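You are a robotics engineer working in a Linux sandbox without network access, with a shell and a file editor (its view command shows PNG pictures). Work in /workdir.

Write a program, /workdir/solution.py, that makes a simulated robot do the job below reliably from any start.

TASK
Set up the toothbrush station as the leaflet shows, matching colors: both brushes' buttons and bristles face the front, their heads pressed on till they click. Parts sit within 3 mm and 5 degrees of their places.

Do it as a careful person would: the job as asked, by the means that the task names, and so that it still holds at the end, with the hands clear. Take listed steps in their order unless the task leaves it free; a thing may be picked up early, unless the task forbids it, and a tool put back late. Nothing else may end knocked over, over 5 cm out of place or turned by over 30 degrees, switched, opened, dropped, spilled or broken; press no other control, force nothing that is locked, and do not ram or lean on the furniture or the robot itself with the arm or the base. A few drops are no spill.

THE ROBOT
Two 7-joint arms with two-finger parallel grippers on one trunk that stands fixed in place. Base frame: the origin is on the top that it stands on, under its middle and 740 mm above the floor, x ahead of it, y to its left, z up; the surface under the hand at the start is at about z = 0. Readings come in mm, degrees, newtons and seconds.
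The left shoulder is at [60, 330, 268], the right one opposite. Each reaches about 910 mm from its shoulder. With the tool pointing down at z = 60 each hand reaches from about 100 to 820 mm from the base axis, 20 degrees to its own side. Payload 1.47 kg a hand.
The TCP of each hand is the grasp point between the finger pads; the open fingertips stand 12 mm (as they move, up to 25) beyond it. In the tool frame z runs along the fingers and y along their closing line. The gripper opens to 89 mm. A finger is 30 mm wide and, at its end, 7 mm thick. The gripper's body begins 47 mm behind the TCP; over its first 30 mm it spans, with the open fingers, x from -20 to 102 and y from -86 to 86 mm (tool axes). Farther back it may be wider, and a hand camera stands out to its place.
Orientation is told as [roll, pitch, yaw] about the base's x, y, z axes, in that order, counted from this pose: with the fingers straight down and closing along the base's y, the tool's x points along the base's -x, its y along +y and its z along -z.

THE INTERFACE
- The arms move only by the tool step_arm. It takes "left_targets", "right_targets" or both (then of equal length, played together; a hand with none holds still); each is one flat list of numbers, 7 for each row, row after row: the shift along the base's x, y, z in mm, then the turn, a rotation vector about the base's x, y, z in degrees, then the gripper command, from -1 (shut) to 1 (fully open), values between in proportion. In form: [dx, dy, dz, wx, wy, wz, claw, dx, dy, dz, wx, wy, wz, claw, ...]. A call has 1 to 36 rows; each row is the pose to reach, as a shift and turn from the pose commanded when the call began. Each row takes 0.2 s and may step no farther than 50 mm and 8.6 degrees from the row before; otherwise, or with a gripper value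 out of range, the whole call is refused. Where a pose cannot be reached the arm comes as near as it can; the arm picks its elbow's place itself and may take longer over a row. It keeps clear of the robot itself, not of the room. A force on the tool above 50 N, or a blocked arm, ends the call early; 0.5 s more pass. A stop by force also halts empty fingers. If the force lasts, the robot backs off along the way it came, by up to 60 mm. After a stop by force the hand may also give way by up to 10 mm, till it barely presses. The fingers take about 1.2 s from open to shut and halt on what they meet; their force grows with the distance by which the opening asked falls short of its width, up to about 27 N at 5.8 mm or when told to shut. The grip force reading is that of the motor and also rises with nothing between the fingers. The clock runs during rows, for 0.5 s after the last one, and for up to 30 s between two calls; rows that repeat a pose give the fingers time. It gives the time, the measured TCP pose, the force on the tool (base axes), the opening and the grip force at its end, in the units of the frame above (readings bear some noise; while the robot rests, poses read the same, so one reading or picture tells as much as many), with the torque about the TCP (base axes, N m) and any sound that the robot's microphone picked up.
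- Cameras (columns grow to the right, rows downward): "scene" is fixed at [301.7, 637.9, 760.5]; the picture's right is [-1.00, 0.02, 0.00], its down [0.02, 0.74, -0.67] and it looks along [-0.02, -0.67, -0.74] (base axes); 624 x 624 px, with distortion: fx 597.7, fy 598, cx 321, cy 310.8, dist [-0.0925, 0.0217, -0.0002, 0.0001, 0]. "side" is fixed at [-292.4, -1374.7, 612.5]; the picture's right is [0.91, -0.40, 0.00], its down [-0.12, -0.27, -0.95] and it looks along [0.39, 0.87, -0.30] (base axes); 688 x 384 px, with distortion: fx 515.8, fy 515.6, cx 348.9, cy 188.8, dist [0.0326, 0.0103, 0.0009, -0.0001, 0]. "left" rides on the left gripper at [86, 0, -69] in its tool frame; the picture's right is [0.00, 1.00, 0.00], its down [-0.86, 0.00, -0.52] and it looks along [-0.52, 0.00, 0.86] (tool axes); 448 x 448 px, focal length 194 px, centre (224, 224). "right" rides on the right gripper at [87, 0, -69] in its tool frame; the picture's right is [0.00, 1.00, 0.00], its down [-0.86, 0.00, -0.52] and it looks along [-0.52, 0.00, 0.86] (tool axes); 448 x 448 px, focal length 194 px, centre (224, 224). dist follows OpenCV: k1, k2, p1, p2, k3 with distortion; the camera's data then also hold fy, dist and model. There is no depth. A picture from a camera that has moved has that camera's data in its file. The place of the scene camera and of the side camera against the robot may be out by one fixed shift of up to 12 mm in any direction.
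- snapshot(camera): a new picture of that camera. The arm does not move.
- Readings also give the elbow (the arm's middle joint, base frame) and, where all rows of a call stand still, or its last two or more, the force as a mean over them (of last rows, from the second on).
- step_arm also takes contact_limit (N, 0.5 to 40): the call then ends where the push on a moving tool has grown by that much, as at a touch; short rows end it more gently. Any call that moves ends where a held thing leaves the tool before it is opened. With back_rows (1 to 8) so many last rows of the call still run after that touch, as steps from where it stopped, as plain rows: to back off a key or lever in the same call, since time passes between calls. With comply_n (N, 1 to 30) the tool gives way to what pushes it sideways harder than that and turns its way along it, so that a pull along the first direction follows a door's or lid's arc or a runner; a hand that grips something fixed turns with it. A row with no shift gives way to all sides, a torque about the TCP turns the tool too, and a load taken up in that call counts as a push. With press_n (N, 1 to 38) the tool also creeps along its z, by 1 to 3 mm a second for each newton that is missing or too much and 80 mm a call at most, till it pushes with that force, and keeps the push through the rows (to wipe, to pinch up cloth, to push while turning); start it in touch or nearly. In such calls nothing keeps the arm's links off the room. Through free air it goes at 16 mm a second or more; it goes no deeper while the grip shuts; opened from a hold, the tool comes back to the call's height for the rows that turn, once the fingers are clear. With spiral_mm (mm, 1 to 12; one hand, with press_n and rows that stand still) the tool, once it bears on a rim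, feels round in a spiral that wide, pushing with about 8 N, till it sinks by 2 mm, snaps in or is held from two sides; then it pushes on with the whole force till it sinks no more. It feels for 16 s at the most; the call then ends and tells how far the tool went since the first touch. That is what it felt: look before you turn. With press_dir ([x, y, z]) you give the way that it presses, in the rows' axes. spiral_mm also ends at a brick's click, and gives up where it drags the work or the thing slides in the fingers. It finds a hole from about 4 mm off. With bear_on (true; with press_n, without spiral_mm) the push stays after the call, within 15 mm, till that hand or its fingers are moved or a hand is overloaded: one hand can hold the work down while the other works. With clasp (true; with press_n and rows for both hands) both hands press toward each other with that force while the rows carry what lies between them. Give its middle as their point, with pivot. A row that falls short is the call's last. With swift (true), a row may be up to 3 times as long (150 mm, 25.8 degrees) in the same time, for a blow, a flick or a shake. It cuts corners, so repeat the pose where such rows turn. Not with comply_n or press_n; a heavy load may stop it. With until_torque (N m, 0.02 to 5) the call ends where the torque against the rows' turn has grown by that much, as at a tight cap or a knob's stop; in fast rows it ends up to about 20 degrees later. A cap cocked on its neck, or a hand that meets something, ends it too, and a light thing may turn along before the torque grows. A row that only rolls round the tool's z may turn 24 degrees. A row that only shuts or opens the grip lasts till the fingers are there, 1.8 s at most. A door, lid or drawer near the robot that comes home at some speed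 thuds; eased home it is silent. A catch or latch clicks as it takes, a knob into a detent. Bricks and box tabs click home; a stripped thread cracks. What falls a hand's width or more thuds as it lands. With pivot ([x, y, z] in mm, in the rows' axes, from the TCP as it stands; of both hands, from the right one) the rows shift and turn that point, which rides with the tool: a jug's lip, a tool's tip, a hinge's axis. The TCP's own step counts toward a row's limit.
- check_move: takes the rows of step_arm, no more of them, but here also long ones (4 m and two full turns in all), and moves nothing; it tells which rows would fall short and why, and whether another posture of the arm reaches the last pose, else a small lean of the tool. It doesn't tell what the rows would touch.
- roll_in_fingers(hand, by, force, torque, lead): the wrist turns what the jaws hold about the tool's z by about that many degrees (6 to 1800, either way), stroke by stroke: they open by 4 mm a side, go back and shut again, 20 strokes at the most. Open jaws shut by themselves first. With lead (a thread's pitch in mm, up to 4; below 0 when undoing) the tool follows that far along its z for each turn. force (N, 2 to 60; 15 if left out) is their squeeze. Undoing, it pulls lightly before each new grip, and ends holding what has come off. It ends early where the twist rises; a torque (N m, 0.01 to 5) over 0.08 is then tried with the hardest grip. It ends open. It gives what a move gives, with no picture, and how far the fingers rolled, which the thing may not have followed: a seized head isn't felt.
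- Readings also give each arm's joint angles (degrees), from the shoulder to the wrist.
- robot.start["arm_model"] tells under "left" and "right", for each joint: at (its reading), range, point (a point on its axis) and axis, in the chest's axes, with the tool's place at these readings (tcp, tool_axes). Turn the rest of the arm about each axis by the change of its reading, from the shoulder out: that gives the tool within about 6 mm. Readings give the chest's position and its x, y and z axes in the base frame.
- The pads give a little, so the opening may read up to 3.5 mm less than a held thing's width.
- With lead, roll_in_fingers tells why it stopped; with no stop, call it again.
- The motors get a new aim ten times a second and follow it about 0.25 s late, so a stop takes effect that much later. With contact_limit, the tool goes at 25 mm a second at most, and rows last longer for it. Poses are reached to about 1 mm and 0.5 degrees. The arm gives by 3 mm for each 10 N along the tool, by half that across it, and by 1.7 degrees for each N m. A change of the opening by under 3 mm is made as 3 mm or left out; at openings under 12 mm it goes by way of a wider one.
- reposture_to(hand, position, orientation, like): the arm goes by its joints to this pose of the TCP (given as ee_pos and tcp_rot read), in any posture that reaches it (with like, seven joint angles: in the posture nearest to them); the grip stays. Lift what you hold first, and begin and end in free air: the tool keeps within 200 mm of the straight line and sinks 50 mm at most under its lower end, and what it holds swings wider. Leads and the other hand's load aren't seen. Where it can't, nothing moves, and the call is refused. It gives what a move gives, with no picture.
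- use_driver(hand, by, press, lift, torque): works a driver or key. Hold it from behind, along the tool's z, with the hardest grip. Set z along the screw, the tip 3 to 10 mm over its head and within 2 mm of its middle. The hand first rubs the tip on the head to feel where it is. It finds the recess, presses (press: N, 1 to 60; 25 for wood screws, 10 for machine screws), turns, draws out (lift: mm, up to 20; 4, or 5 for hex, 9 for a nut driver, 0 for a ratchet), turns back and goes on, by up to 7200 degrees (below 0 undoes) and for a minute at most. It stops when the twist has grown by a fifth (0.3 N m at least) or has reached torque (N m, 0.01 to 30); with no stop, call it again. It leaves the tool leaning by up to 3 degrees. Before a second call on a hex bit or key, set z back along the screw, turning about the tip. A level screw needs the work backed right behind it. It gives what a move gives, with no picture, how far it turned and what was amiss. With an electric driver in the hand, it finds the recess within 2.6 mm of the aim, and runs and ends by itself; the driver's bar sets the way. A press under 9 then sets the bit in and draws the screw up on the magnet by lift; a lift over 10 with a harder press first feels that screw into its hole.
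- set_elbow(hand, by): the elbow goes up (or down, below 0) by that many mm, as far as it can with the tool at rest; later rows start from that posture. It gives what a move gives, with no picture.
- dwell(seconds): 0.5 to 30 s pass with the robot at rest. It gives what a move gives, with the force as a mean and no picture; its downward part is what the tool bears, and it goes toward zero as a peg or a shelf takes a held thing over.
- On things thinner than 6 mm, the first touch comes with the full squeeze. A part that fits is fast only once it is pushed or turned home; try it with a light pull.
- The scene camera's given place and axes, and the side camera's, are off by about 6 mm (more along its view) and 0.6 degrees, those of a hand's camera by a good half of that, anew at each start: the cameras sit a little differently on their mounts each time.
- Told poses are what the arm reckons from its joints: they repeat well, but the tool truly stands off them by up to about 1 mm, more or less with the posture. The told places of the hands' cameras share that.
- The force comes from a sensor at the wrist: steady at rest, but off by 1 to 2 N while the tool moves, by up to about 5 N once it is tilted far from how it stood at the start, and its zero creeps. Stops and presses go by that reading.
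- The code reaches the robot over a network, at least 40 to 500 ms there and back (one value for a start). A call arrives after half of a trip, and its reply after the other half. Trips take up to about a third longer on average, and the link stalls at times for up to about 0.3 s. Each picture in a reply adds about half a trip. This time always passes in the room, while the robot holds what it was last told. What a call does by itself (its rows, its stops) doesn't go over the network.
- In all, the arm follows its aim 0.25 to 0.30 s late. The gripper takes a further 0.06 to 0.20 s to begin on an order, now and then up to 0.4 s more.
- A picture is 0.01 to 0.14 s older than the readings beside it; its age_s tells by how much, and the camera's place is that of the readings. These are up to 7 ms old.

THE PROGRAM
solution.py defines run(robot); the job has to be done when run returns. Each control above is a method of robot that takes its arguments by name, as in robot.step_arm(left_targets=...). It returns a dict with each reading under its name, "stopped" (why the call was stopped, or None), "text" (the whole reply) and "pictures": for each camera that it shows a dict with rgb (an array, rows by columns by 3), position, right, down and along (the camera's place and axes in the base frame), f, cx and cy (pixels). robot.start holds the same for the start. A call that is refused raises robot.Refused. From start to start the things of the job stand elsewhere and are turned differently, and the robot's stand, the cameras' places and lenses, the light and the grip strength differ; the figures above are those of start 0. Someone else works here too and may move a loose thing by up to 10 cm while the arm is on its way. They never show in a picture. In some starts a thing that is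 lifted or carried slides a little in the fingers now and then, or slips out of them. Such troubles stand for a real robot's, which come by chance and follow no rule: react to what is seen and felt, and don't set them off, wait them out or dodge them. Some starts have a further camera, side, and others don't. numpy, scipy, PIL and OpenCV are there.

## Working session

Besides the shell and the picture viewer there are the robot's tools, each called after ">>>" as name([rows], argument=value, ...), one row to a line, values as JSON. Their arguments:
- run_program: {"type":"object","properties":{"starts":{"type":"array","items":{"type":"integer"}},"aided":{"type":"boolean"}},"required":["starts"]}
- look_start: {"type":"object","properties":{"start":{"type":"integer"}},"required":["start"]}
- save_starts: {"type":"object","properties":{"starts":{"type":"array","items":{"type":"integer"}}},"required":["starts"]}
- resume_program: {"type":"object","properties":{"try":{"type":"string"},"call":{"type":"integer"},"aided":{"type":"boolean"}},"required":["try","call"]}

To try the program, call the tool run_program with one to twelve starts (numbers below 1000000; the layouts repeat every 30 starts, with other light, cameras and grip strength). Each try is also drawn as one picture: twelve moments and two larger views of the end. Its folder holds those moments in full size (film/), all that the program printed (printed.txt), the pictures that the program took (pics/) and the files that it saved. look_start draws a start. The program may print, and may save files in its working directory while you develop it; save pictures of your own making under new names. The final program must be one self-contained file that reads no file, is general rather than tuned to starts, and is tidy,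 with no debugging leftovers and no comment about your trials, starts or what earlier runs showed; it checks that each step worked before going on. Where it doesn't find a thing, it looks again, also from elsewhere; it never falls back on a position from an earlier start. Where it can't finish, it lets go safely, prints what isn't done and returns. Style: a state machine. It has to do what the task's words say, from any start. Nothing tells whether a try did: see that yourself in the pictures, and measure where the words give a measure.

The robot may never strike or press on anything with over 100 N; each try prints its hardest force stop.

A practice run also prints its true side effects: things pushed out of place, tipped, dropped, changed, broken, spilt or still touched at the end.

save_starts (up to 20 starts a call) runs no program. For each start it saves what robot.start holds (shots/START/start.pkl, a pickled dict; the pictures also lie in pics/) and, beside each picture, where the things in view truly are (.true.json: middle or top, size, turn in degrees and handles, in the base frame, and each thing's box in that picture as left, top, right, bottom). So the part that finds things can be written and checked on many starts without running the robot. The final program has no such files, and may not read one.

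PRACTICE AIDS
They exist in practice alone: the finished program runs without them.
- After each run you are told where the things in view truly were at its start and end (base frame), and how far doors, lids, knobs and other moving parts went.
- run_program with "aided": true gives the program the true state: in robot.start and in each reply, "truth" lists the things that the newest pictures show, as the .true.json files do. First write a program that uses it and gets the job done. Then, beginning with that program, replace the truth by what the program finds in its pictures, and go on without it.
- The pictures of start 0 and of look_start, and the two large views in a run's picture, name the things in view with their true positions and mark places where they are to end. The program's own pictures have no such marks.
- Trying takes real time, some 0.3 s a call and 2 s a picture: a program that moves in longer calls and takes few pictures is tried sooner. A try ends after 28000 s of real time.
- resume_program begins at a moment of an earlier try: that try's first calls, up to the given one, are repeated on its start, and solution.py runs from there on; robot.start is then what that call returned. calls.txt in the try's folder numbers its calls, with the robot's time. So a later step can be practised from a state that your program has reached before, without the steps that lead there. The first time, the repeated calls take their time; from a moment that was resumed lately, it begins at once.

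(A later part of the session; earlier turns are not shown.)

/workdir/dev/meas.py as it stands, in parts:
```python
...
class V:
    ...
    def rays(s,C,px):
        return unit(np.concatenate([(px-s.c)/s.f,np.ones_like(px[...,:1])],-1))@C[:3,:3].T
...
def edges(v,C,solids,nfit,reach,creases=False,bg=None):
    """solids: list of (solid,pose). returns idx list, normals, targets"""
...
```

>>> resume_program(try="010_start9", call=173, aided=true)

```text
start 9: the program crashed; ended at 292 s after 97 calls; force stops 0; side effects: bs handle pink is still touched; picture: runs/013_start9/film.png
truly, at the start (base frame, mm): blue toothbrush handle middle [428.0, 340.0, 91.0], turned -70.0 degrees; pink toothbrush handle middle [428.0, 260.0, 91.0], turned -115.0 degrees; green brush head middle [356.0, -130.0, 48.0], turned -90.0 degrees; yellow brush head middle [276.0, -130.0, 48.0], turned -90.0 degrees; brush head cover middle [435.0, -128.0, 64.0], turned 100.0 degrees; upturned gargle cup middle [215.0, 349.0, 48.0], turned -37.0 degrees; sand timer middle [359.0, 241.0, 48.0], turned -108.0 degrees; drip drawer middle [252.0, 235.0, 18.0], turned -90.0 degrees; blue brush head middle [276.0, -199.0, 48.0], turned -110.0 degrees; pink brush head middle [356.0, -201.0, 48.0], turned -65.0 degrees; toothbrush station base middle [398.0, 70.0, 34.0], turned -90.0 degrees; toothbrush board middle [358.0, 70.0, 11.0], turned -90.0 degrees; toothbrush station leaflet middle [641.0, 63.0, 133.0], turned -92.0 degrees; lavender guest soap middle [417.0, 530.0, 19.0], turned -86.0 degrees; lavender guest soap middle [483.0, 530.0, 19.0], turned -93.0 degrees
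truly, at the end (base frame, mm): blue toothbrush handle middle [428.0, 340.0, 91.0], turned -70.0 degrees; pink toothbrush handle middle [379.0, 37.0, 149.0], turned -90.0 degrees; green brush head middle [396.0, -10.0, 82.0], turned -90.0 degrees; yellow brush head middle [396.0, -34.0, 82.0], turned -89.0 degrees; brush head cover middle [398.0, -21.0, 90.0], turned 100.0 degrees; upturned gargle cup middle [398.0, 162.0, 75.0], turned -36.0 degrees; sand timer middle [429.0, 71.0, 75.0], turned -109.0 degrees; drip drawer middle [372.0, 70.0, 22.0], turned -90.0 degrees; blue brush head middle [276.0, -199.0, 49.0], turned -110.0 degrees; pink brush head middle [356.0, -201.0, 49.0], turned -65.0 degrees; toothbrush station base middle [398.0, 70.0, 34.0], turned -90.0 degrees; toothbrush board middle [358.0, 70.0, 11.0], turned -90.0 degrees; toothbrush station leaflet middle [641.0, 63.0, 133.0], turned -92.0 degrees; blue guest towel middle [349.0, -452.0, 22.0], its own corners [[425.0, -549.0, 3.0], [329.0, -486.0, 3.0], [217.0, -489.0, 35.0], [402.0, -304.0, 12.0]], 30% lying open
'name': 'pink toothbrush handle', 'centre': [379.0, 37.0, 149.0], 'size': [28.0, 28.0, 165.0], 'yaw': -90.0, 'tilt': 0, 'foot_top_z': [66.0, 232.0]}, {'name': 'green brush head', 'centre': [396.0, -10.0, 82.0], 'size': [14.0, 18.0, 78.0], 'yaw': -90.0, 'tilt': 0, 'foot_top_z': [43.0, 121.0]}, {'name': 'yellow brush head', 'centre': [396.0, -34.0, 82.0], 'size': [14.0, 18.0, 78.0], 'yaw': -89.0, 'tilt': 0, 'foot_top_z': [43.0, 121.0]}, {'name': 'brush head cover', 'centre': [398.0, -21.0, 90.0], 'size': [58.0, 58.0, 110.0], 'yaw': 100.0, 'tilt': 0, 'foot_top_z': [35.0, 145.0]}, {'name': 'upturned gargle cup', 'centre': [398.0, 162.0, 75.0], 'size': [56.0, 56.0, 80.0], 'yaw': -36.0, 'tilt':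 0, 'foot_top_z': [35.0, 115.0]}, {'name': 'sand timer', 'centre': [429.0, 71.0, 75.0], 'size': [22.0, 22.0, 80.0], 'yaw': -109.0, 'tilt': 0, 'foot_top_z': [35.0, 115.0]}, {'name': 'drip drawer', 'centre': [372.0, 70.0, 22.0], 'size': [100.0, 96.0, 19.0], 'yaw': -90.0, 'tilt': 0, 'foot_top_z': [13.0, 32.0]}, {'name': 'blue brush head', 'centre': [276.0, -199.0, 49.0], 'size': [14.0, 18.0, 78.0], 'yaw': -110.0, 'tilt': 0, 'foot_top_z': [10.0, 88.0]}, {'name': 'pink brush head', 'centre': [356.0, -201.0, 49.0], 'size': [14.0, 18.0, 78.0], 'yaw': -65.0, 'tilt': 0, 'foot_top_z': [10.0, 88.0]}, {'name': 'toothbrush station base', 'centre': [398.0, 70.0, 34.0], 'size': [260.0, 100.0, 50.0], 'yaw': -90.0, 'tilt': 0, 'foot_top_z': [9.0, 59.0]}, {'name': 'toothbrush board', 'centre': [358.0, 70.0, 11.0], 'size': [780.0, 320.0, 21.0], 'yaw': -90.0, 'tilt': 0, 'foot_top_z': [0.0, 23.0]}, {'name': 'toothbrush station leaflet', 'centre': [641.0, 63.0, 133.0], 'size': [420.0, 193.0, 265.0], 'yaw': -92.0, 'tilt': 0, 'foot_top_z': [0.0, 265.0]}, {'name': 'blue guest towel', 'centre': [349.0, -452.0, 22.0], 'corners': [[229.0, -418.0, 26.0], [217.0, -489.0, 35.0], [460.0, -530.0, 19.0], [402.0, -304.0, 12.0]], 'top_z': 79.0, 'own_corners': [[425.0, -549.0, 3.0], [329.0, -486.0, 3.0], [217.0, -489.0, 35.0], [402.0, -304.0, 12.0]], 'lies_open': 0.3}], 'pictures': {}}
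Traceback (most recent call last):
  File "solution.py", line 54, in run
    print([ (t['name'],t['centre'],t['tilt']) for t in a.last.get('truth',[])])
                                   ~^^^^^^^^
KeyError: 'tilt'
```

>>> resume_program(try="010_start9", call=226, aided=true)

```text
start 9: the program ran to its end; ended at 349 s after 97 calls; force stops 0; side effects: bs head pink is still touched; picture: runs/014_start9/film.png
truly, at the start (base frame, mm): blue toothbrush handle middle [428.0, 340.0, 91.0], turned -70.0 degrees; pink toothbrush handle middle [428.0, 260.0, 91.0], turned -115.0 degrees; green brush head middle [356.0, -130.0, 48.0], turned -90.0 degrees; yellow brush head middle [276.0, -130.0, 48.0], turned -90.0 degrees; brush head cover middle [435.0, -128.0, 64.0], turned 100.0 degrees; upturned gargle cup middle [215.0, 349.0, 48.0], turned -37.0 degrees; sand timer middle [359.0, 241.0, 48.0], turned -108.0 degrees; drip drawer middle [252.0, 235.0, 18.0], turned -90.0 degrees; blue brush head middle [276.0, -199.0, 48.0], turned -110.0 degrees; pink brush head middle [356.0, -201.0, 48.0], turned -65.0 degrees; toothbrush station base middle [398.0, 70.0, 34.0], turned -90.0 degrees; toothbrush board middle [358.0, 70.0, 11.0], turned -90.0 degrees; toothbrush station leaflet middle [641.0, 63.0, 133.0], turned -92.0 degrees; lavender guest soap middle [417.0, 530.0, 19.0], turned -86.0 degrees; lavender guest soap middle [483.0, 530.0, 19.0], turned -93.0 degrees
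truly, at the end (base frame, mm): blue toothbrush handle middle [380.0, 101.0, 117.0], turned -90.0 degrees; pink toothbrush handle middle [380.0, 40.0, 117.0], turned -90.0 degrees; green brush head middle [396.0, -10.0, 82.0], turned -90.0 degrees; yellow brush head middle [396.0, -34.0, 82.0], turned -89.0 degrees; brush head cover middle [398.0, -21.0, 90.0], turned 100.0 degrees; upturned gargle cup middle [398.0, 162.0, 75.0], turned -36.0 degrees; sand timer middle [429.0, 71.0, 75.0], turned -109.0 degrees; drip drawer middle [372.0, 70.0, 22.0], turned -90.0 degrees; blue brush head middle [276.0, -199.0, 48.0], turned -110.0 degrees; pink brush head middle [376.0, 37.0, 246.0], turned -90.0 degrees; toothbrush station base middle [398.0, 70.0, 34.0], turned -90.0 degrees; toothbrush board middle [358.0, 70.0, 11.0], turned -90.0 degrees; toothbrush station leaflet middle [641.0, 63.0, 133.0], turned -92.0 degrees; lavender guest soap middle [417.0, 530.0, 19.0], turned -86.0 degrees; lavender guest soap middle [483.0, 530.0, 19.0], turned -93.0 degrees
3.0, 121.0]}, {'name': 'yellow brush head', 'centre': [396.0, -34.0, 82.0], 'size': [14.0, 18.0, 78.0], 'yaw': -89.0, 'tilt': 0, 'foot_top_z': [43.0, 121.0]}, {'name': 'brush head cover', 'centre': [398.0, -21.0, 90.0], 'size': [58.0, 58.0, 110.0], 'yaw': 100.0, 'tilt': 0, 'foot_top_z': [35.0, 145.0]}, {'name': 'upturned gargle cup', 'centre': [398.0, 162.0, 75.0], 'size': [56.0, 56.0, 80.0], 'yaw': -36.0, 'tilt': 0, 'foot_top_z': [35.0, 115.0]}, {'name': 'sand timer', 'centre': [429.0, 71.0, 75.0], 'size': [22.0, 22.0, 80.0], 'yaw': -109.0, 'tilt': 0, 'foot_top_z': [35.0, 115.0]}, {'name': 'drip drawer', 'centre': [372.0, 70.0, 22.0], 'size': [100.0, 96.0, 19.0], 'yaw': -90.0, 'tilt': 0, 'foot_top_z': [13.0, 32.0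]}, {'name': 'blue brush head', 'centre': [276.0, -199.0, 48.0], 'size': [14.0, 18.0, 78.0], 'yaw': -110.0, 'tilt': 0, 'foot_top_z': [9.0, 87.0]}, {'name': 'pink brush head', 'centre': [376.0, 37.0, 246.0], 'size': [14.0, 18.0, 78.0], 'yaw': -90.0, 'tilt': 0, 'foot_top_z': [207.0, 286.0]}, {'name': 'toothbrush station base', 'centre': [398.0, 70.0, 34.0], 'size': [260.0, 100.0, 50.0], 'yaw': -90.0, 'tilt': 0, 'foot_top_z': [9.0, 59.0]}, {'name': 'toothbrush board', 'centre': [358.0, 70.0, 11.0], 'size': [780.0, 320.0, 21.0], 'yaw': -90.0, 'tilt': 0, 'foot_top_z': [0.0, 23.0]}, {'name': 'toothbrush station leaflet', 'centre': [641.0, 63.0, 133.0], 'size': [420.0, 193.0, 265.0], 'yaw': -92.0, 'tilt': 0, 'foot_top_z': [0.0, 265.0]}, {'name': 'lavender guest soap', 'centre': [417.0, 530.0, 19.0], 'size': [46.0, 34.0, 22.0], 'yaw': -86.0, 'tilt': 0, 'foot_top_z': [8.0, 30.0]}, {'name': 'lavender guest soap', 'centre': [483.0, 530.0, 19.0], 'size': [46.0, 34.0, 22.0], 'yaw': -93.0, 'tilt': 0, 'foot_top_z': [8.0, 30.0]}], 'pictures': {}}
[('blue toothbrush handle', [380.0, 101.0, 117.0], 0), ('pink toothbrush handle', [380.0, 40.0, 117.0], 0), ('green brush head', [396.0, -10.0, 82.0], 0), ('yellow brush head', [396.0, -34.0, 82.0], 0), ('brush head cover', [398.0, -21.0, 90.0], 0), ('upturned gargle cup', [398.0, 162.0, 75.0], 0), ('sand timer', [429.0, 71.0, 75.0], 0), ('drip drawer', [372.0, 70.0, 22.0], 0), ('blue brush head', [276.0, -199.0, 48.0], 0), ('pink brush head', [376.0, 37.0, 246.0], 0), ('toothbrush station base', [398.0, 70.0, 34.0], 0), ('toothbrush board', [358.0, 70.0, 11.0], 0), ('toothbrush station leaflet', [641.0, 63.0, 133.0], 0), ('lavender guest soap', [417.0, 530.0, 19.0], 0), ('lavender guest soap', [483.0, 530.0, 19.0], 0)]
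```

```bash
cd /workdir && for r in 011 012 013 014; do echo $r; grep -E '^(RES|left|right) ' runs/${r}_start9/printed.txt | cut -c1-220; grep -E "^[0-9]\.[0-9]+ " runs/${r}_start9/printed.txt | cut -c1-420; done; ls -la --time-style=full-iso runs/01[1-4]_start9/solution.py runs/01[1-4]_start9/film.png | awk '{print $7,$9}'
```

```text
011
left [429.1  70.3 139.3] 21.6
RES 3 1.2 [ 1.3 -0.8]->[  0.9  -0.2 -10.6] [-1.2 -0.8]->[-0.8 -0.4 -4.1] [-0.5  0.9]->[-0.5  0.2 -5.7] [-0.1 -0.2]->[ -0.1  -0.1 -11.3]
RES 3 1.8 [1.9 0.5]->[ 1.6  0.4 -2.7] [-1.7  0.3]->[-1.1  0.  -4.6] [-0.3  2.1]->[-0.6  1.3 -3. ] [ 0.4 -0.5]->[-0.1 -0.8 -4.3]
RES 3 2.6 [2.8 0.3]->[ 3.   0.  -1.6] [-3.1  0.3]->[-1.9  0.  -3.8] [-1.1  2.4]->[-1.1  1.8 -3.1] [ 0.  -1.2]->[ 0.1 -1.4 -3.4]
RES 6 1.2 [ 0.9 -0.4]->[ 0.3 -0.8 -3.7] [0.2 0.4]->[ -0.3   0.3 -10.9] [0.7 1.6]->[  0.6   0.9 -10.4] [ 1.4 -0.5]->[ 1.1 -0.6 -3.6]
RES 6 1.8 [ 1.8 -0.5]->[ 1.2 -0.9 -3.6] [-0.9  0.9]->[ -1.2   0.9 -11. ] [0.6 2.5]->[ 0.5  1.6 -3.6] [ 0.3 -0.5]->[ 0.6 -0.8 -4.5]
RES 6 2.6 [1.8 0.4]->[ 1.   0.  -4.2] [-1.3  0. ]->[ -1.1   0.1 -11. ] [1.6 2.7]->[ 0.8  2.4 -1.7] [ 0.5 -2.4]->[ 0.3 -2.2 -2.6]
0.20209980010986328 {'stopped': None, 'text': 'every row is in reach', 'every row is in reach': '', 'truth': [{'name': 'blue toothbrush handle', 'centre': [428.0, 340.0, 91.0], 'size': [28.0, 28.0, 165.0], 'yaw': -70.0, 'tilt': 0, 'foot_top_z': [8.0, 173.0]}, {'name': 'pink toothbrush handle', 'centre': [428.0, 260.0, 91.0], 'size': [28.0, 28.0, 165.0], 'yaw': -115.0, 'tilt': 0, 'foot_top_z': [9.0, 174.0]}, {'name': 
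012
right [398.2 -10.2 153.2] 10.7
RES 3 1.2 [1.2 0.3]->[  0.7   0.3 -11.6] [-1.4  0.5]->[ -1.3   0.1 -10.9] [-0.7  1.6]->[-0.4  1.3 -8.2] [ 0.1 -1. ]->[  0.2  -0.5 -10.1]
RES 3 1.8 [ 2.3 -0.4]->[ 2.   0.2 -6.3] [-1.8 -0.4]->[ -1.3   0.  -10.5] [0.  1.2]->[ 0.2  1.8 -6.6] [-0.1 -1.5]->[-0.3 -1.1 -7.8]
RES 3 2.6 [ 2.6 -0.8]->[ 3.4 -0.5 -4.4] [-3.4 -0.1]->[-3.  -0.1 -6.3] [-0.2  2.1]->[ 0.   2.8 -5.8] [ 0.2 -2.7]->[-0.3 -2.3 -6.2]
RES 6 1.2 [ 1.3 -0.2]->[  0.6  -0.6 -11.3] [-1.  -0.3]->[ -1.   -0.4 -11.2] [0.  0.8]->[ -0.1   0.3 -10.7] [ 0.2 -2.1]->[  0.2  -1.  -10.6]
RES 6 1.8 [ 1.5 -1.2]->[  1.3  -0.8 -10.6] [-1.6 -0.3]->[ -2.2  -0.5 -11.7] [0.  0.9]->[  0.    0.8 -11. ] [ 0.4 -2.1]->[  0.3  -1.4 -10.2]
RES 6 2.6 [ 2.8 -0.6]->[  2.3  -0.6 -10.7] [-2.2 -0.8]->[-2.5 -0.1 -4.2] [-0.1  2.4]->[  0.4   2.  -11.2] [ 0.2 -3.5]->[ 0.  -3.2 -4.7]
0.41218137741088867 {'stopped': None, 'text': 'right hand would fall short: row 3, 4, 5 (row 3: joint 7 at its end (1 is at the shoulder); short by 67.0 mm and 54.0 degrees; another posture of the arm reaches the last pose)', 'right hand would fall short': 'row 3, 4, 5 (row 3: joint 7 at its end (1 is at the shoulder); short by 67.0 mm and 54.0 degrees; another posture of the arm reaches the last pose)', 'truth': [{'
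013
left [379.5  39.7 202.9] 24.4
RES 3 1.2 [1.1 0.1]->[  0.8   0.  -11. ] [-1.   0.4]->[ -1.1  -0.3 -11.3] [-0.2  1. ]->[ -0.4   0.5 -11. ] [ 0.4 -1.1]->[ -0.3  -1.5 -11.4]
RES 3 1.8 [1.6 0.5]->[  1.8  -0.3 -11.7] [-1.6  0.1]->[ -1.7  -0.2 -11.3] [-0.1  1.5]->[-0.4  1.1 -9.6] [ 0.4 -1.1]->[  0.1  -1.7 -10.7]
RES 3 2.6 [2.9 0.6]->[  3.1   0.3 -11.5] [-2.4  0.3]->[-1.6  0.2 -6.5] [-0.3  2.7]->[-0.3  2.9 -6.5] [-0.3 -2.5]->[ 0.  -3.2 -6.5]
RES 6 1.2 [0.6 0.3]->[  0.9   0.3 -11.3] [-1.6  0.6]->[ -1.3   0.4 -11.1] [-0.6  1.5]->[ -0.5   1.1 -10.8] [-0.1 -0.3]->[  0.1  -0.2 -11.6]
RES 6 1.8 [1.2 0.4]->[  1.3   0.9 -11.5] [-2.1  1. ]->[ -2.    0.6 -11.1] [-0.3  2.5]->[-0.8  2.2 -9.5] [-0.4 -1.1]->[ -0.5  -1.2 -11.6]
RES 6 2.6 [2.  0.5]->[  1.8   0.7 -11. ] [-2.9  0.5]->[-3.1  0.5 -6.4] [0.3 2.5]->[ 0.3  2.4 -6.9] [ 0.  -2.2]->[ -0.2  -1.5 -11.1]
0.5375268459320068 {'stopped': None, 'text': 'every row is in reach', 'every row is in reach': '', 'truth': [{'name': 'blue toothbrush handle', 'centre': [428.0, 340.0, 91.0], 'size': [28.0, 28.0, 165.0], 'yaw': -70.0, 'tilt': 0, 'foot_top_z': [8.0, 173.0]}, {'name': 'pink toothbrush handle', 'centre': [379.0, 37.0, 149.0], 'size': [28.0, 28.0, 165.0], 'yaw': -90.0, 'tilt': 0, 'foot_top_z': [66.0, 232.0]}, {'name': '
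014
right [380.1  39.5 283.9] 11.1
RES 3 1.2 [0.9 0. ]->[  1.2   0.6 -10.1] [-1.1  0.6]->[ -1.    0.8 -10.1] [-0.6  1.5]->[  0.1   2.  -10.1] [-0.1 -1.5]->[ 0.1 -1.6 -4.1]
RES 3 1.8 [ 1.6 -0.2]->[ 1.7  0.1 -9.7] [-2.6 -0.4]->[-1.7 -0.1 -3.8] [-0.5  1.7]->[-0.4  1.9 -9.7] [-0.3 -1.9]->[-0.4 -1.4 -3.8]
RES 3 2.6 [ 2.2 -0.4]->[  2.5   0.  -10.1] [-2.6 -0.5]->[-2.3 -0.5 -3.8] [-0.6  2.6]->[ -0.2   2.8 -10.2] [-0.3 -2.4]->[ 0.1 -2.1 -3.8]
RES 6 1.2 [0.6 0. ]->[  0.7   0.2 -10.1] [-1.9 -0.5]->[-1.3 -0.1 -4.5] [-0.6  1.1]->[-0.1  1.2 -9.7] [-0.3 -1.3]->[-0.5 -1.6 -9.8]
RES 6 1.8 [ 0.9 -0.5]->[ 1.6  0.  -9.5] [-2.  -0.1]->[-2.1 -1.1 -9.6] [-0.7  1.7]->[ 0.1  1.9 -9.7] [-0.8 -1.9]->[-0.6 -2.  -9.7]
RES 6 2.6 [ 2. -1.]->[ 2.2  0.  -9.5] [-2.6 -0.6]->[-3.   0.  -9.9] [-0.7  1.6]->[ 0.1  2.  -9.6] [-0.7 -2.8]->[ 0.  -2.4 -4.4]
0.5708727836608887 {'stopped': None, 'text': 'right hand would fall short: row 3, 4, 5 (row 3: joint 7 at its end (1 is at the shoulder); short by 68.0 mm and 56.0 degrees; another posture of the arm reaches the last pose)', 'right hand would fall short': 'row 3, 4, 5 (row 3: joint 7 at its end (1 is at the shoulder); short by 68.0 mm and 56.0 degrees; another posture of the arm reaches the last pose)', 'truth': [{'n
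00:00:00.000000000 runs/011_start9/film.png
17:59:22.562179888 runs/011_start9/solution.py
00:00:00.000000000 runs/012_start9/film.png
18:05:41.574570707 runs/012_start9/solution.py
00:00:00.000000000 runs/013_start9/film.png
18:12:29.557490709 runs/013_start9/solution.py
00:00:00.000000000 runs/014_start9/film.png
18:19:35.392100852 runs/014_start9/solution.py
```

```bash
cd /workdir; ls -la --time-style=full-iso runs/*/solution.py dev/e[5-9].py | awk '{print $7,$9}' | sort; for r in 011 012 013 014; do ls -la --time-style=full-iso runs/${r}_start9/ | awk '{print $7,$9}' | tr '\n' ' '; echo; done; stat -c '%n %w %z' runs/0*/ runs/0*/film.png
```

```text
16:46:11.052603332 runs/003_start0/solution.py
16:49:00.476995543 runs/004_start0/solution.py
16:56:22.596335251 runs/005_start0/solution.py
17:02:39.428332880 runs/006_start0/solution.py
17:18:53.576281896 dev/e5.py
17:20:05.662787470 runs/007_start2/solution.py
17:25:39.531858050 dev/e6.py
17:26:42.566324672 runs/008_start9/solution.py
17:29:42.996741158 dev/e7.py
17:31:11.273691966 runs/009_start9/solution.py
17:40:21.392014815 dev/e8.py
17:40:43.702348577 runs/010_start9/solution.py
17:58:57.704055616 dev/e9.py
17:59:22.562179888 runs/011_start9/solution.py
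18:05:41.574570707 runs/012_start9/solution.py
18:12:29.557490709 runs/013_start9/solution.py
18:19:35.392100852 runs/014_start9/solution.py
  18:05:01.300068905 . 18:19:35.388100852 .. 00:00:00.000000000 calls.txt 18:05:01.284068904 film 00:00:00.000000000 film.png 18:02:29.092180980 printed.txt 17:59:22.562179888 solution.py 
  18:11:49.544083826 . 18:19:35.388100852 .. 00:00:00.000000000 calls.txt 18:11:49.500083824 film 00:00:00.000000000 film.png 18:09:32.744078826 printed.txt 18:05:41.574570707 solution.py 
  18:18:35.356098658 . 18:19:35.388100852 .. 00:00:00.000000000 calls.txt 18:18:35.344098658 film 00:00:00.000000000 film.png 18:15:17.364846857 printed.txt 18:12:29.557490709 solution.py 
  18:28:10.536119680 . 18:19:35.388100852 .. 00:00:00.000000000 calls.txt 18:28:10.516119680 film 00:00:00.000000000 film.png 18:23:41.492109847 printed.txt 18:19:35.392100852 solution.py 
runs/003_start0/ 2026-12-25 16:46:11.047896018 +0000 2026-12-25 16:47:37.471899177 +0000
runs/004_start0/ 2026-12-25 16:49:00.471902210 +0000 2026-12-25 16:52:24.043909651 +0000
runs/005_start0/ 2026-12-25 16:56:22.591918369 +0000 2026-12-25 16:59:25.991925073 +0000
runs/006_start0/ 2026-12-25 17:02:39.423932142 +0000 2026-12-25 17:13:23.599955686 +0000
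runs/007_start2/ 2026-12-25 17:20:05.659970381 +0000 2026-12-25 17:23:07.011977010 +0000
runs/008_start9/ 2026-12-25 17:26:42.559984888 +0000 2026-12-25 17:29:00.375989925 +0000
runs/009_start9/ 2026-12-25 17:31:11.267994709 +0000 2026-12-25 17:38:18.036010307 +0000
runs/010_start9/ 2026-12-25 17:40:43.696015631 +0000 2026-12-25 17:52:29.176041415 +0000
runs/011_start9/ 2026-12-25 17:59:22.556056524 +0000 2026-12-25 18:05:01.300068905 +0000
runs/012_start9/ 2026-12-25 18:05:41.568070377 +0000 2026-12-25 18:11:49.544083826 +0000
runs/013_start9/ 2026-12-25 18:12:29.552085288 +0000 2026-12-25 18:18:35.356098658 +0000
runs/014_start9/ 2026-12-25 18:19:35.388100852 +0000 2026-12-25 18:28:10.536119680 +0000
runs/003_start0/film.png 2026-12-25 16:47:37.463899176 +0000 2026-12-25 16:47:37.463899176 +0000
runs/004_start0/film.png 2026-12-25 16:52:24.031909650 +0000 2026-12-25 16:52:24.031909650 +0000
runs/005_start0/film.png 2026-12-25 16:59:25.979925072 +0000 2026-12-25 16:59:25.983925072 +0000
runs/006_start0/film.png 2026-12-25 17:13:23.587955686 +0000 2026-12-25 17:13:23.587955686 +0000
runs/007_start2/film.png 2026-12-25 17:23:06.999977009 +0000 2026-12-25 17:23:06.999977009 +0000
runs/008_start9/film.png 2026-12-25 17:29:00.367989925 +0000 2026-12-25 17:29:00.367989925 +0000
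runs/009_start9/film.png 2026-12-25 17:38:18.020010306 +0000 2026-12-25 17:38:18.020010306 +0000
runs/010_start9/film.png 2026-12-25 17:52:29.152041415 +0000 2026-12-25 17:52:29.152041415 +0000
runs/011_start9/film.png 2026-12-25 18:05:01.284068904 +0000 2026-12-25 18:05:01.284068904 +0000
runs/012_start9/film.png 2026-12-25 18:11:49.500083824 +0000 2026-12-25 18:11:49.500083824 +0000
runs/013_start9/film.png 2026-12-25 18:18:35.344098658 +0000 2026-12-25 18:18:35.344098658 +0000
runs/014_start9/film.png 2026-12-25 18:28:10.516119680 +0000 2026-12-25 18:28:10.516119680 +0000
```

```bash
cd /workdir && stat -c '%n %w' shots/*/ | sort -k3 | awk '{print $1,substr($3,1,8)}' | tr '\n' ' '; echo; stat -c '%n %w %y' runs/006_start0/pics/*.png runs/006_start0/data.pkl runs/006_start0/printed.txt| awk '{print substr($1,17),substr($3,1,10),substr($6,1,10)}' | tr '\n' ';' | cut -c1-2500; echo; stat -c '%n %w %y' runs/010_start9/pics/*.png runs/010_start9/data.pkl runs/010_start9/printed.txt| awk '{print substr($1,17),substr($3,1,10)}' | tr '\n' ';' | cut -c1-2500
```

```text
shots/18/ 16:31:04 shots/19/ 16:31:07 shots/16/ 16:32:06 shots/17/ 16:32:08 shots/15/ 16:33:06 shots/14/ 16:33:11 shots/13/ 16:33:51 shots/12/ 16:34:17 shots/11/ 16:35:10 shots/10/ 16:35:54 shots/9/ 16:36:34 shots/8/ 16:36:39 shots/7/ 16:37:19 shots/6/ 16:37:26 shots/5/ 16:38:06 shots/4/ 16:38:12 shots/2/ 16:38:59 shots/3/ 16:39:11 shots/1/ 16:39:44 shots/0/ 16:39:56 shots/29/ 16:40:53 shots/28/ 16:40:54 shots/26/ 16:41:44 shots/27/ 16:41:44 shots/25/ 16:42:35 shots/24/ 16:42:36 shots/22/ 16:43:25 shots/23/ 16:43:26 shots/21/ 16:44:12 shots/20/ 16:44:27 
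pics/000_left.png 17:02:39.7 00:00:00.0;pics/000_right.png 17:02:39.7 00:00:00.0;pics/000_scene.png 17:02:39.7 00:00:00.0;pics/000_side.png 17:02:39.7 00:00:00.0;pics/004_right.png 17:03:05.5 00:00:00.0;pics/006_right.png 17:03:14.4 00:00:00.0;pics/008_right.png 17:03:25.0 00:00:00.0;pics/011_right.png 17:03:42.1 00:00:00.0;pics/013_right.png 17:03:53.8 00:00:00.0;pics/016_right.png 17:04:10.1 00:00:00.0;pics/018_right.png 17:04:22.4 00:00:00.0;pics/021_right.png 17:04:35.7 00:00:00.0;pics/023_right.png 17:04:48.3 00:00:00.0;pics/026_right.png 17:05:01.4 00:00:00.0;pics/028_right.png 17:05:17.0 00:00:00.0;pics/031_right.png 17:05:32.9 00:00:00.0;pics/033_right.png 17:05:43.9 00:00:00.0;pics/035_right.png 17:05:54.4 00:00:00.0;pics/039_right.png 17:06:13.1 00:00:00.0;pics/041_right.png 17:06:23.4 00:00:00.0;pics/044_right.png 17:06:35.9 00:00:00.0;pics/046_right.png 17:06:46.1 00:00:00.0;pics/050_right.png 17:07:05.9 00:00:00.0;pics/052_right.png 17:07:16.0 00:00:00.0;pics/055_right.png 17:07:30.1 00:00:00.0;pics/059_left.png 17:08:00.7 00:00:00.0;pics/061_left.png 17:08:08.7 00:00:00.0;pics/063_left.png 17:08:19.5 00:00:00.0;pics/066_left.png 17:08:30.8 00:00:00.0;pics/068_left.png 17:08:40.7 00:00:00.0;pics/071_left.png 17:08:55.5 00:00:00.0;pics/074_left.png 17:09:07.6 00:00:00.0;pics/076_left.png 17:09:20.4 00:00:00.0;pics/079_left.png 17:09:34.8 00:00:00.0;pics/081_left.png 17:09:47.5 00:00:00.0;pics/084_left.png 17:10:04.0 00:00:00.0;pics/087_left.png 17:10:22.7 00:00:00.0;pics/090_left.png 17:10:31.7 00:00:00.0;pics/092_left.png 17:10:42.0 00:00:00.0;pics/097_left.png 17:11:08.0 00:00:00.0;pics/101_left.png 17:11:26.7 00:00:00.0;pics/103_left.png 17:11:41.4 00:00:00.0;pics/107_left.png 17:12:00.4 00:00:00.0;pics/109_left.png 17:12:12.4 00:00:00.0;pics/112_left.png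 17:12:24.1 00:00:00.0;pics/114_left.png 17:12:35.7 00:00:00.0;data.pkl 17:12:35.7 17:12:35.7;printed.txt 17:02:39.7 17:02:39.7;

pics/164_left.png 17:43:42.7;pics/167_left.png 17:43:49.1;pics/169_left.png 17:43:51.8;pics/174_left.png 17:43:59.4;pics/186_left.png 17:44:14.8;pics/190_left.png 17:44:18.4;pics/194_left.png 17:44:22.3;pics/197_left.png 17:44:27.6;pics/200_left.png 17:44:30.3;pics/203_left.png 17:44:35.4;pics/215_left.png 17:44:58.6;pics/218_left.png 17:45:02.7;pics/223_left.png 17:45:09.5;pics/226_left.png 17:45:16.8;pics/228_left.png 17:45:19.4;pics/232_left.png 17:45:25.7;pics/244_left.png 17:45:50.3;pics/247_left.png 17:45:53.8;pics/252_right.png 17:46:00.8;pics/255_right.png 17:46:06.0;pics/261_right.png 17:46:16.5;pics/272_right.png 17:46:36.4;pics/274_right.png 17:46:39.8;pics/280_right.png 17:47:04.6;pics/284_right.png 17:47:10.5;pics/288_right.png 17:47:15.7;pics/291_right.png 17:47:21.4;pics/297_right.png 17:47:33.2;pics/307_right.png 17:47:54.1;pics/309_right.png 17:47:57.5;pics/316_right.png 17:48:21.6;pics/319_right.png 17:48:26.8;pics/322_right.png 17:48:30.0;data.pkl 17:48:30.0;printed.txt 17:40:43.9;
```

```bash
cd /workdir
cat > src/a_geom.py <<'E'
"""Sets up the toothbrush station: a state machine over two arms, guided by the hand cameras."""
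import heapq
import itertools
import re
from collections import Counter, namedtuple
from functools import lru_cache

import cv2
import numpy as np
from scipy.spatial.transform import Rotation

# ---------------------------------------------------------------------- poses (4 x 4; mm and degrees)

X, Y, Z = np.eye(3)
SAME = np.eye(4)


def pose(at=(0, 0, 0), turn=(0, 0, 0)):
    """A pose from a place and a rotation vector."""
    out = np.eye(4)
    out[:3, :3] = cv2.Rodrigues(np.radians(np.array(turn, float)))[0]
    out[:3, 3] = at
    return out


def spin(axis, angle):
    return pose(turn=axis * angle)


def inverse(p):
    out = np.eye(4)
    out[:3, :3] = p[:3, :3].T
    out[:3, 3] = -p[:3, :3].T @ p[:3, 3]
    return out


def apply(p, points):
    return np.asarray(points, float) @ p[:3, :3].T + p[:3, 3]


def unit(v):
    return v / np.maximum(np.linalg.norm(v, axis=-1, keepdims=True), 1e-9)


def turn_between(a, b):
    """The rotation vector, in base axes, that takes pose a's axes to pose b's."""
    return Rotation.from_matrix(b[:3, :3] @ a[:3, :3].T).as_rotvec(degrees=True)


def angle_between(a, b):
    return float(np.linalg.norm(turn_between(a, b)))


def distance(a, b):
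    return float(np.linalg.norm(a[:3, 3] - b[:3, 3]))


def blend(a, b, share):
    out = pose(turn=turn_between(a, b) * share) @ a
    out[:3, 3] = a[:3, 3] + (b[:3, 3] - a[:3, 3]) * share
    return out


def lean(p):
    """The angle of a pose's z from straight up."""
    return float(np.degrees(np.arccos(np.clip(p[2, 2], -1, 1))))


def lean_and_yaw(p):
    """Splits a pose's turn into a yaw and the level rotation vector that then tips it."""
    tip = unit(np.cross(Z, p[:3, 2])) * lean(p)
    level = pose(turn=-tip) @ p
    return tip, float(np.degrees(np.arctan2(level[1, 0], level[0, 0])))


def upright(p):
    return pose(p[:3, 3], Z * lean_and_yaw(p)[1])


def nearest_turn(angle, to=0.0):
    return to + (angle - to + 180) % 360 - 180


DOWN = spin(Y, 180)


def tool_pose(at, yaw=0.0, pitch=0.0, roll=0.0):
    return pose(at) @ spin(Z, yaw) @ spin(Y, pitch) @ spin(X, roll) @ DOWN


# ---------------------------------------------------------------------- convex solids

class Solid:
    """A convex solid lofted through a stack of outlines, with sample points along its edges."""

    def __init__(self, rings, material, step=2.0):
        rings = np.array(rings, float)
        k, n, _ = rings.shape
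        self.rings, self.material, self.corners = rings, material, rings.reshape(-1, 3)
        self.middle = self.corners.mean(0)
        self.radius = np.linalg.norm(self.corners - self.middle, axis=1).max()
        ahead = np.roll(rings, -1, axis=1)
        sides = np.cross(ahead[:-1] - rings[:-1], rings[1:] - rings[:-1]).reshape(-1, 3)
        caps = [np.cross(r - r.mean(0), a - r.mean(0)).sum(0) for r, a in zip(rings[[0, -1]], ahead[[0, -1]])]
        anchors = np.vstack([rings[:-1].reshape(-1, 3), rings[0, :1], rings[-1, :1]])
        normals = unit(np.vstack([sides, caps]))
        self.normals = normals * np.sign(((anchors - self.middle) * normals).sum(1))[:, None]
        self.offsets = (anchors * self.normals).sum(1)
        side = np.arange((k - 1) * n).reshape(k - 1, n)
        layers = np.vstack([np.full(n, side.size), side, np.full(n, side.size + 1)])
        starts = np.vstack([self.corners, rings[:-1].reshape(-1, 3)])
        spans = np.vstack([ahead.reshape(-1, 3), rings[1:].reshape(-1, 3)]) - starts
        faces = np.vstack([np.stack([layers[:-1].ravel(), layers[1:].ravel()], 1),
                           np.stack([side.ravel(), np.roll(side, 1, axis=1).ravel()], 1)])
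        counts = np.maximum(1, np.round(np.linalg.norm(spans, axis=1) / step)).astype(int)
        edge = np.repeat(np.arange(len(counts)), counts)
        share = np.concatenate([(np.arange(c) + 0.5) / c for c in counts])
        self.points = starts[edge] + spans[edge] * share[:, None]
        self.spans = spans[edge] / counts[edge, None]
        self.faces = faces[edge]
        self.sharp = (self.normals[self.faces[:, 0]] * self.normals[self.faces[:, 1]]).sum(1) < 0.6

    def outline(self, eye):
        """Which edge samples lie on the silhouette or on a crease that faces the eye."""
        front = (self.normals @ eye > self.offsets)[self.faces]
        return (front[:, 0] != front[:, 1]) | (self.sharp & front[:, 0])

    def hit(self, eye, rays):
        """How far along each unit ray the solid begins (inf where it is missed)."""
        depth = np.full(len(rays), np.inf)
        to = self.middle - eye
        near = np.flatnonzero(to @ to - (rays @ to) ** 2 < self.radius ** 2)
        if len(near):
            rate = rays[near] @ self.normals.T
            at = (self.offsets - self.normals @ eye) / np.where(rate == 0, 1e-12, rate)
            enter = np.where(rate < 0, at, -np.inf).max(1)
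            leave = np.where(rate >= 0, at, np.inf).min(1)
            depth[near] = np.where((enter < leave) & (enter > 0), enter, np.inf)
        return depth

    def room(self, points):
        """A lower bound of each point's distance from the solid (below 0 inside)."""
        return (points @ self.normals.T - self.offsets).max(1)

    def skin(self, count):
        """Points spread over the surface, and their outward normals."""
        rings = np.vstack([self.rings[:1] * 0 + self.rings[0].mean(0), self.rings,
                           self.rings[:1] * 0 + self.rings[-1].mean(0)])
        ahead = np.roll(rings, -1, axis=1)
        triangles = np.concatenate([np.stack([rings[:-1], ahead[:-1], rings[1:]], 2),
                                    np.stack([ahead[1:], rings[1:], ahead[:-1]], 2)]).reshape(-1, 3, 3)
        areas = np.linalg.norm(np.cross(triangles[:, 1] - triangles[:, 0], triangles[:, 2] - triangles[:, 0]), axis=1)
        chosen = np.searchsorted(np.cumsum(areas) / areas.sum(), (np.arange(count) + 0.5) / count)
        shares = np.random.default_rng(0).dirichlet(np.ones(3), count)
        points = (triangles[chosen] * shares[:, :, None]).sum(1)
        return points, self.normals[(points @ self.normals.T - self.offsets).argmax(1)]


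def lathe(profile, material, place=SAME, sides=32):
    """A solid of revolution about z from (z, radius) pairs."""
    angles = np.arange(sides) * 2 * np.pi / sides
    grow = 2 / (1 + np.cos(np.pi / sides))
    rings = [np.stack([r * grow * np.cos(angles), r * grow * np.sin(angles), np.full(sides, z)], 1)
             for z, r in profile]
    return Solid(apply(place, rings), material)


def block(xs, ys, zs, material, corner=0.0, place=SAME, step=2.0):
    """A box whose edges along z are rounded by corner."""
    outline = [(xs[i] + corner * (np.cos(a) + 1 - 2 * i), ys[j] + corner * (np.sin(a) + 1 - 2 * j))
               for quarter, (i, j) in enumerate([(1, 1), (0, 1), (0, 0), (1, 0)])
               for a in np.radians(90 * quarter + np.linspace(0, 90, 6 if corner else 1))]
    return Solid(apply(place, [[(x, y, z) for x, y in outline] for z in zs]), material, step)


def wedge(*layers):
    """A solid of the gripper through level rectangles, each given as (z, xs, ys)."""
    return Solid([[(xs[1], ys[1], z), (xs[0], ys[1], z), (xs[0], ys[0], z), (xs[1], ys[0], z)]
                  for z, xs, ys in layers], "hidden", step=50)
E
cat dev/m2.py | head -60; python3 - <<'E'
import pickle,numpy as np
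for r in('009_start9','010_start9','006_start0'):
    d=pickle.load(open(f'/workdir/runs/{r}/data.pkl','rb')); out=[]
    for h,tag,p,rd,tr in d[::2]:
        l=np.log(p['rgb'][:200].astype(float)+10).reshape(-1,3); f=np.stack([l.mean(1),l[:,0]-l[:,1],l[:,2]-l[:,1]],1)
        g=f[(f[:,1]<-.05)&(f[:,1]>-.35)&(f[:,2]<0)&(f[:,0]>4.4)]
        if len(g)>2000:
            g=g[g[:,0]>np.percentile(g[:,0],50)]; out.append(h[0]+str(np.round(np.median(g,0),2)))
    print(r,*out)
E
```

```text
exec(open('/workdir/dev/meas.py').read())
d=pickle.load(open('runs/006_start0/data.pkl','rb')); P0=pickle.load(open('dev/P0.pkl','rb'))
def mk(ids):
    out=[]
    for i in ids: v=V(d[i],'0'); v.id=i; out.append(v)
    return out
@memo
def fing(P,gap):
    t=tipz(gap); return [block((-20,20),(s*gap/2+min(0,s*14),s*gap/2+max(0,s*14)),(t-60,t+2),'black') for s in(1,-1)]
def run(name,ids,D,shape,insts,creases=False,free6=False,fixed=(),reaches=(4,3,2,2,1.5,1.5)):
    views=mk(ids); P={k:v for k,v in P0.items() if k[0] in'mw'}; P.update(D); sh=memo(shape); sig={}
    for j,(p,m) in enumerate(insts):
        for k,x in zip('xyzabc',p): P[f'{k}_{j}']=x; sig[f'{k}_{j}']={'x':1,'y':1,'z':.2,'a':1e-3,'b':1e-3,'c':1}[k] if not free6 else 3
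    def scene(P,v):
        S=[(s,pose([P[f'{k}_{j}'] for k in'xyz'])@spin(Z,P[f'c_{j}'])@pose(turn=(P[f'a_{j}'],P[f'b_{j}'],0))) for j,(p,m) in enumerate(insts) for s in sh(P,list(D),m)]; n=len(S)
        return S+[(s,v.tool) for s in fing(P,[],v.gap)],n,set(sig)-{k for k in sig if k[0]=='w' and k[1].isdigit()}
    sig.update({f'w{v.id}_{i}':(.3 if i<3 else .03) for v in views for i in range(6)})
    P,sd=bundle(views,P,sig,scene,(5,4),bg=(308,-30),creases=creases,verbose=False)
    sig.update({k:2 for k in D if k not in fixed})
    P,sd=bundle(views,P,sig,scene,reaches,bg=(308,-30),creases=creases,verbose=False)
    print(name,' '.join(f'{k}={P[k]:.2f}' for k in sig if not(k[0]=='w' and k[1].isdigit())))
    return views
def head(P,m):
    g=P
    return [lathe([(0,g['r0']-.6),(1,g['r0']),(g['z1'],g['r0'])],m,sides=16),lathe([(g['z1'],g['r1']),(g['z2'],g['r2']),(g['z3'],g['r3'])],'white',sides=16),lathe([(g['z3'],g['r3']),(g['z4'],g['r4'])],'white',sides=16),lathe([(g['z4'],g['r4']),(g['z5'],g['r5'])],'white',sides=16),
      block((g['px0'],g['px1']),(-g['pw'],g['pw']),(g['z5'],g['top']),'white',1.5),block((g['bx'],g['px0']),(-g['bw'],g['bw']),(g['bz0'],g['bz1']),m)]
def handle(P,m):
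    g=P
    return [lathe([(0,g['r0']-1),(2,g['r0']),(g['z1'],g['r1'])],'white'),lathe([(g['z1'],g['r1']),(g['z2'],g['r2']),(g['z3'],g['r3']),(g['z4'],g['r4'])],m),lathe([(g['z4'],g['sr']),(g['z5'],g['sr']),(g['top'],g['sr2'])],'steel',sides=12),
      lathe([(12,g['br']),(g['bx'],g['br'])],'white',pose((0,0,g['bz']),(0,-90,0)),16)]
def timer(P,m):
    g=P
    return [lathe([(0,g['r']),(g['z1'],g['r'])],'orange'),lathe([(g['z1'],g['gr']),(g['z2'],g['gr'])],'glass'),lathe([(g['z2'],g['r']),(g['top'],g['r'])],'orange')]
def cup(P,m): return [lathe([(0,P['r0']),(P['top']-1.5,P['r1']),(P['top'],P['r1']-1.5)],'red')]
def cover(P,m): return [lathe([(0,P['r0']),(P['z1'],P['r1'])],'glass'),lathe([(P['z1'],P['kr']),(P['top']-2,P['kr']),(P['top'],P['kr']-2)],'white',sides=16)]
def drawer(P,m):
    g=P
    return [block((0,g['l']),(-g['hw'],g['hw']),(g['z0'],g['z1']),'white',3),block((-g['t'],0),(-g['pw'],g['pw']),(0,g['ph']),'white'),block((-g['kl'],-g['t']),(-g['kw'],g['kw']),(g['k0'],g['k1']),'white',1)]
if __name__=='__main__':
    ims=[]
    v=run('head',[14,15,16,17],dict(r0=6.5,z1=6,r1=6.8,z2=12,r2=7,z3=24,r3=5.3,z4=36,r4=3.4,z5=54,r5=3,px0=-2.5,px1=2.5,pw=5.5,top=78,bx=-11,bw=4.5,bz0=58,bz1=76),head,[((306,-230,9,0,0,0),'green'),((226,-230,9,0,0,0),'yellow'),((226,-300,9.3,0,0,-20),'blue'),((306,-300,9.3,0,0,25),'pink')],fixed=('z2','z3','z4'))
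    ims+=[draw(v[1],(224,170),(70,70),3.7),draw(v[3],(200,170),(70,70),3.7)]
    v=run('handle',[32,33,34,35,27,28,29,30],dict(r0=14,z1=85,r1=14,z2=110,r2=13.5,z3=138,r3=12,z4=147,r4=7.5,sr=2.5,z5=161,top=165,sr2=1,br=5,bx=15,bz=105),handle,[((378,240,8.3,0,0,20),'blue'),((378,160,8.3,0,0,-25),'pink')],fixed=('z2',))
    ims+=[draw(v[1],(224,185),(70,70),3.7),draw(v[2],(224,185),(70,70),3.7)]
    v=run('timer',[32,33,34,35],dict(r=11,z1=6,gr=10.5,z2=74,top=80),timer,[((444,287,8,0,0,0),'')]); ims+=[draw(v[3],None,(70,70),3.7)]
    v=run('cup',[36,37,38,39],dict(r0=28,r1=26,top=80),cup,[((231,343,8,0,0,0),'')]); ims+=[draw(v[1],None,(70,70),3.7)]
    v=run('cover',[18,19,20,12,13,16],dict(r0=29,z1=96,r1=29,kr=8,top=110),cover,[((414,-267,9.2,0,0,0),'')]); ims+=[draw(v[1],None,(70,70),3.7)]
    a=np.radians(230); o=np.array([138,132])+np.array([np.cos(a),np.sin(a)])*(-24)
    v=run('drawer',[38,39,40,41],dict(l=72,hw=45,z0=2,z1=12,t=4,pw=50,ph=19,kl=24,kw=8,k0=2,k1=19),drawer,[((o[0],o[1],8.5,0,7,230),'')],creases=True,free6=True,reaches=(4,4,3,3,2,2,1.5,1.5)); ims+=[draw(v[2],None,(70,70),3.7),draw(v[3],None,(70,70),3.7)]
    sheet(ims)
009_start9 l[ 5.09 -0.12 -0.15] l[ 5.14 -0.11 -0.13] l[ 5.15 -0.11 -0.13] l[ 5.19 -0.11 -0.13] r[ 5.14 -0.1  -0.14] r[ 5.18 -0.1  -0.14] r[ 5.26 -0.11 -0.14] r[ 5.22 -0.1  -0.14] r[ 5.2  -0.1  -0.14] r[ 5.1  -0.1  -0.14] r[ 5.19 -0.1  -0.14] r[ 5.19 -0.1  -0.14]
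010_start9 l[ 5.19 -0.11 -0.13] l[ 5.14 -0.11 -0.13] l[ 5.23 -0.1  -0.13] l[ 5.21 -0.11 -0.13] l[ 5.18 -0.11 -0.13] l[ 5.19 -0.1  -0.13] l[ 5.14 -0.11 -0.13] r[ 5.12 -0.1  -0.14] r[ 5.18 -0.1  -0.14] r[ 5.21 -0.1  -0.14] r[ 5.26 -0.1  -0.14] r[ 5.19 -0.1  -0.14] r[ 5.27 -0.1  -0.14] r[ 5.23 -0.1  -0.14] r[ 5.15 -0.12 -0.16]
006_start0 r[ 5.13 -0.15 -0.12] r[ 5.12 -0.16 -0.13] r[ 5.15 -0.15 -0.12] r[ 5.11 -0.16 -0.12] r[ 5.06 -0.17 -0.14] r[ 5.19 -0.15 -0.12] r[ 5.05 -0.16 -0.13] r[ 5.09 -0.15 -0.12] r[ 5.04 -0.18 -0.14] r[ 4.95 -0.16 -0.13] r[ 5.02 -0.18 -0.14] l[ 5.07 -0.13 -0.16] l[ 4.88 -0.16 -0.18] l[ 5.09 -0.12 -0.15] l[ 4.97 -0.15 -0.18] l[ 4.86 -0.15 -0.18] l[ 5.09 -0.12 -0.15] l[ 4.96 -0.14 -0.17] l[ 5.11 -0.13 -0.15] l[ 5.04 -0.14 -0.17] l[ 4.98 -0.14 -0.17]
```

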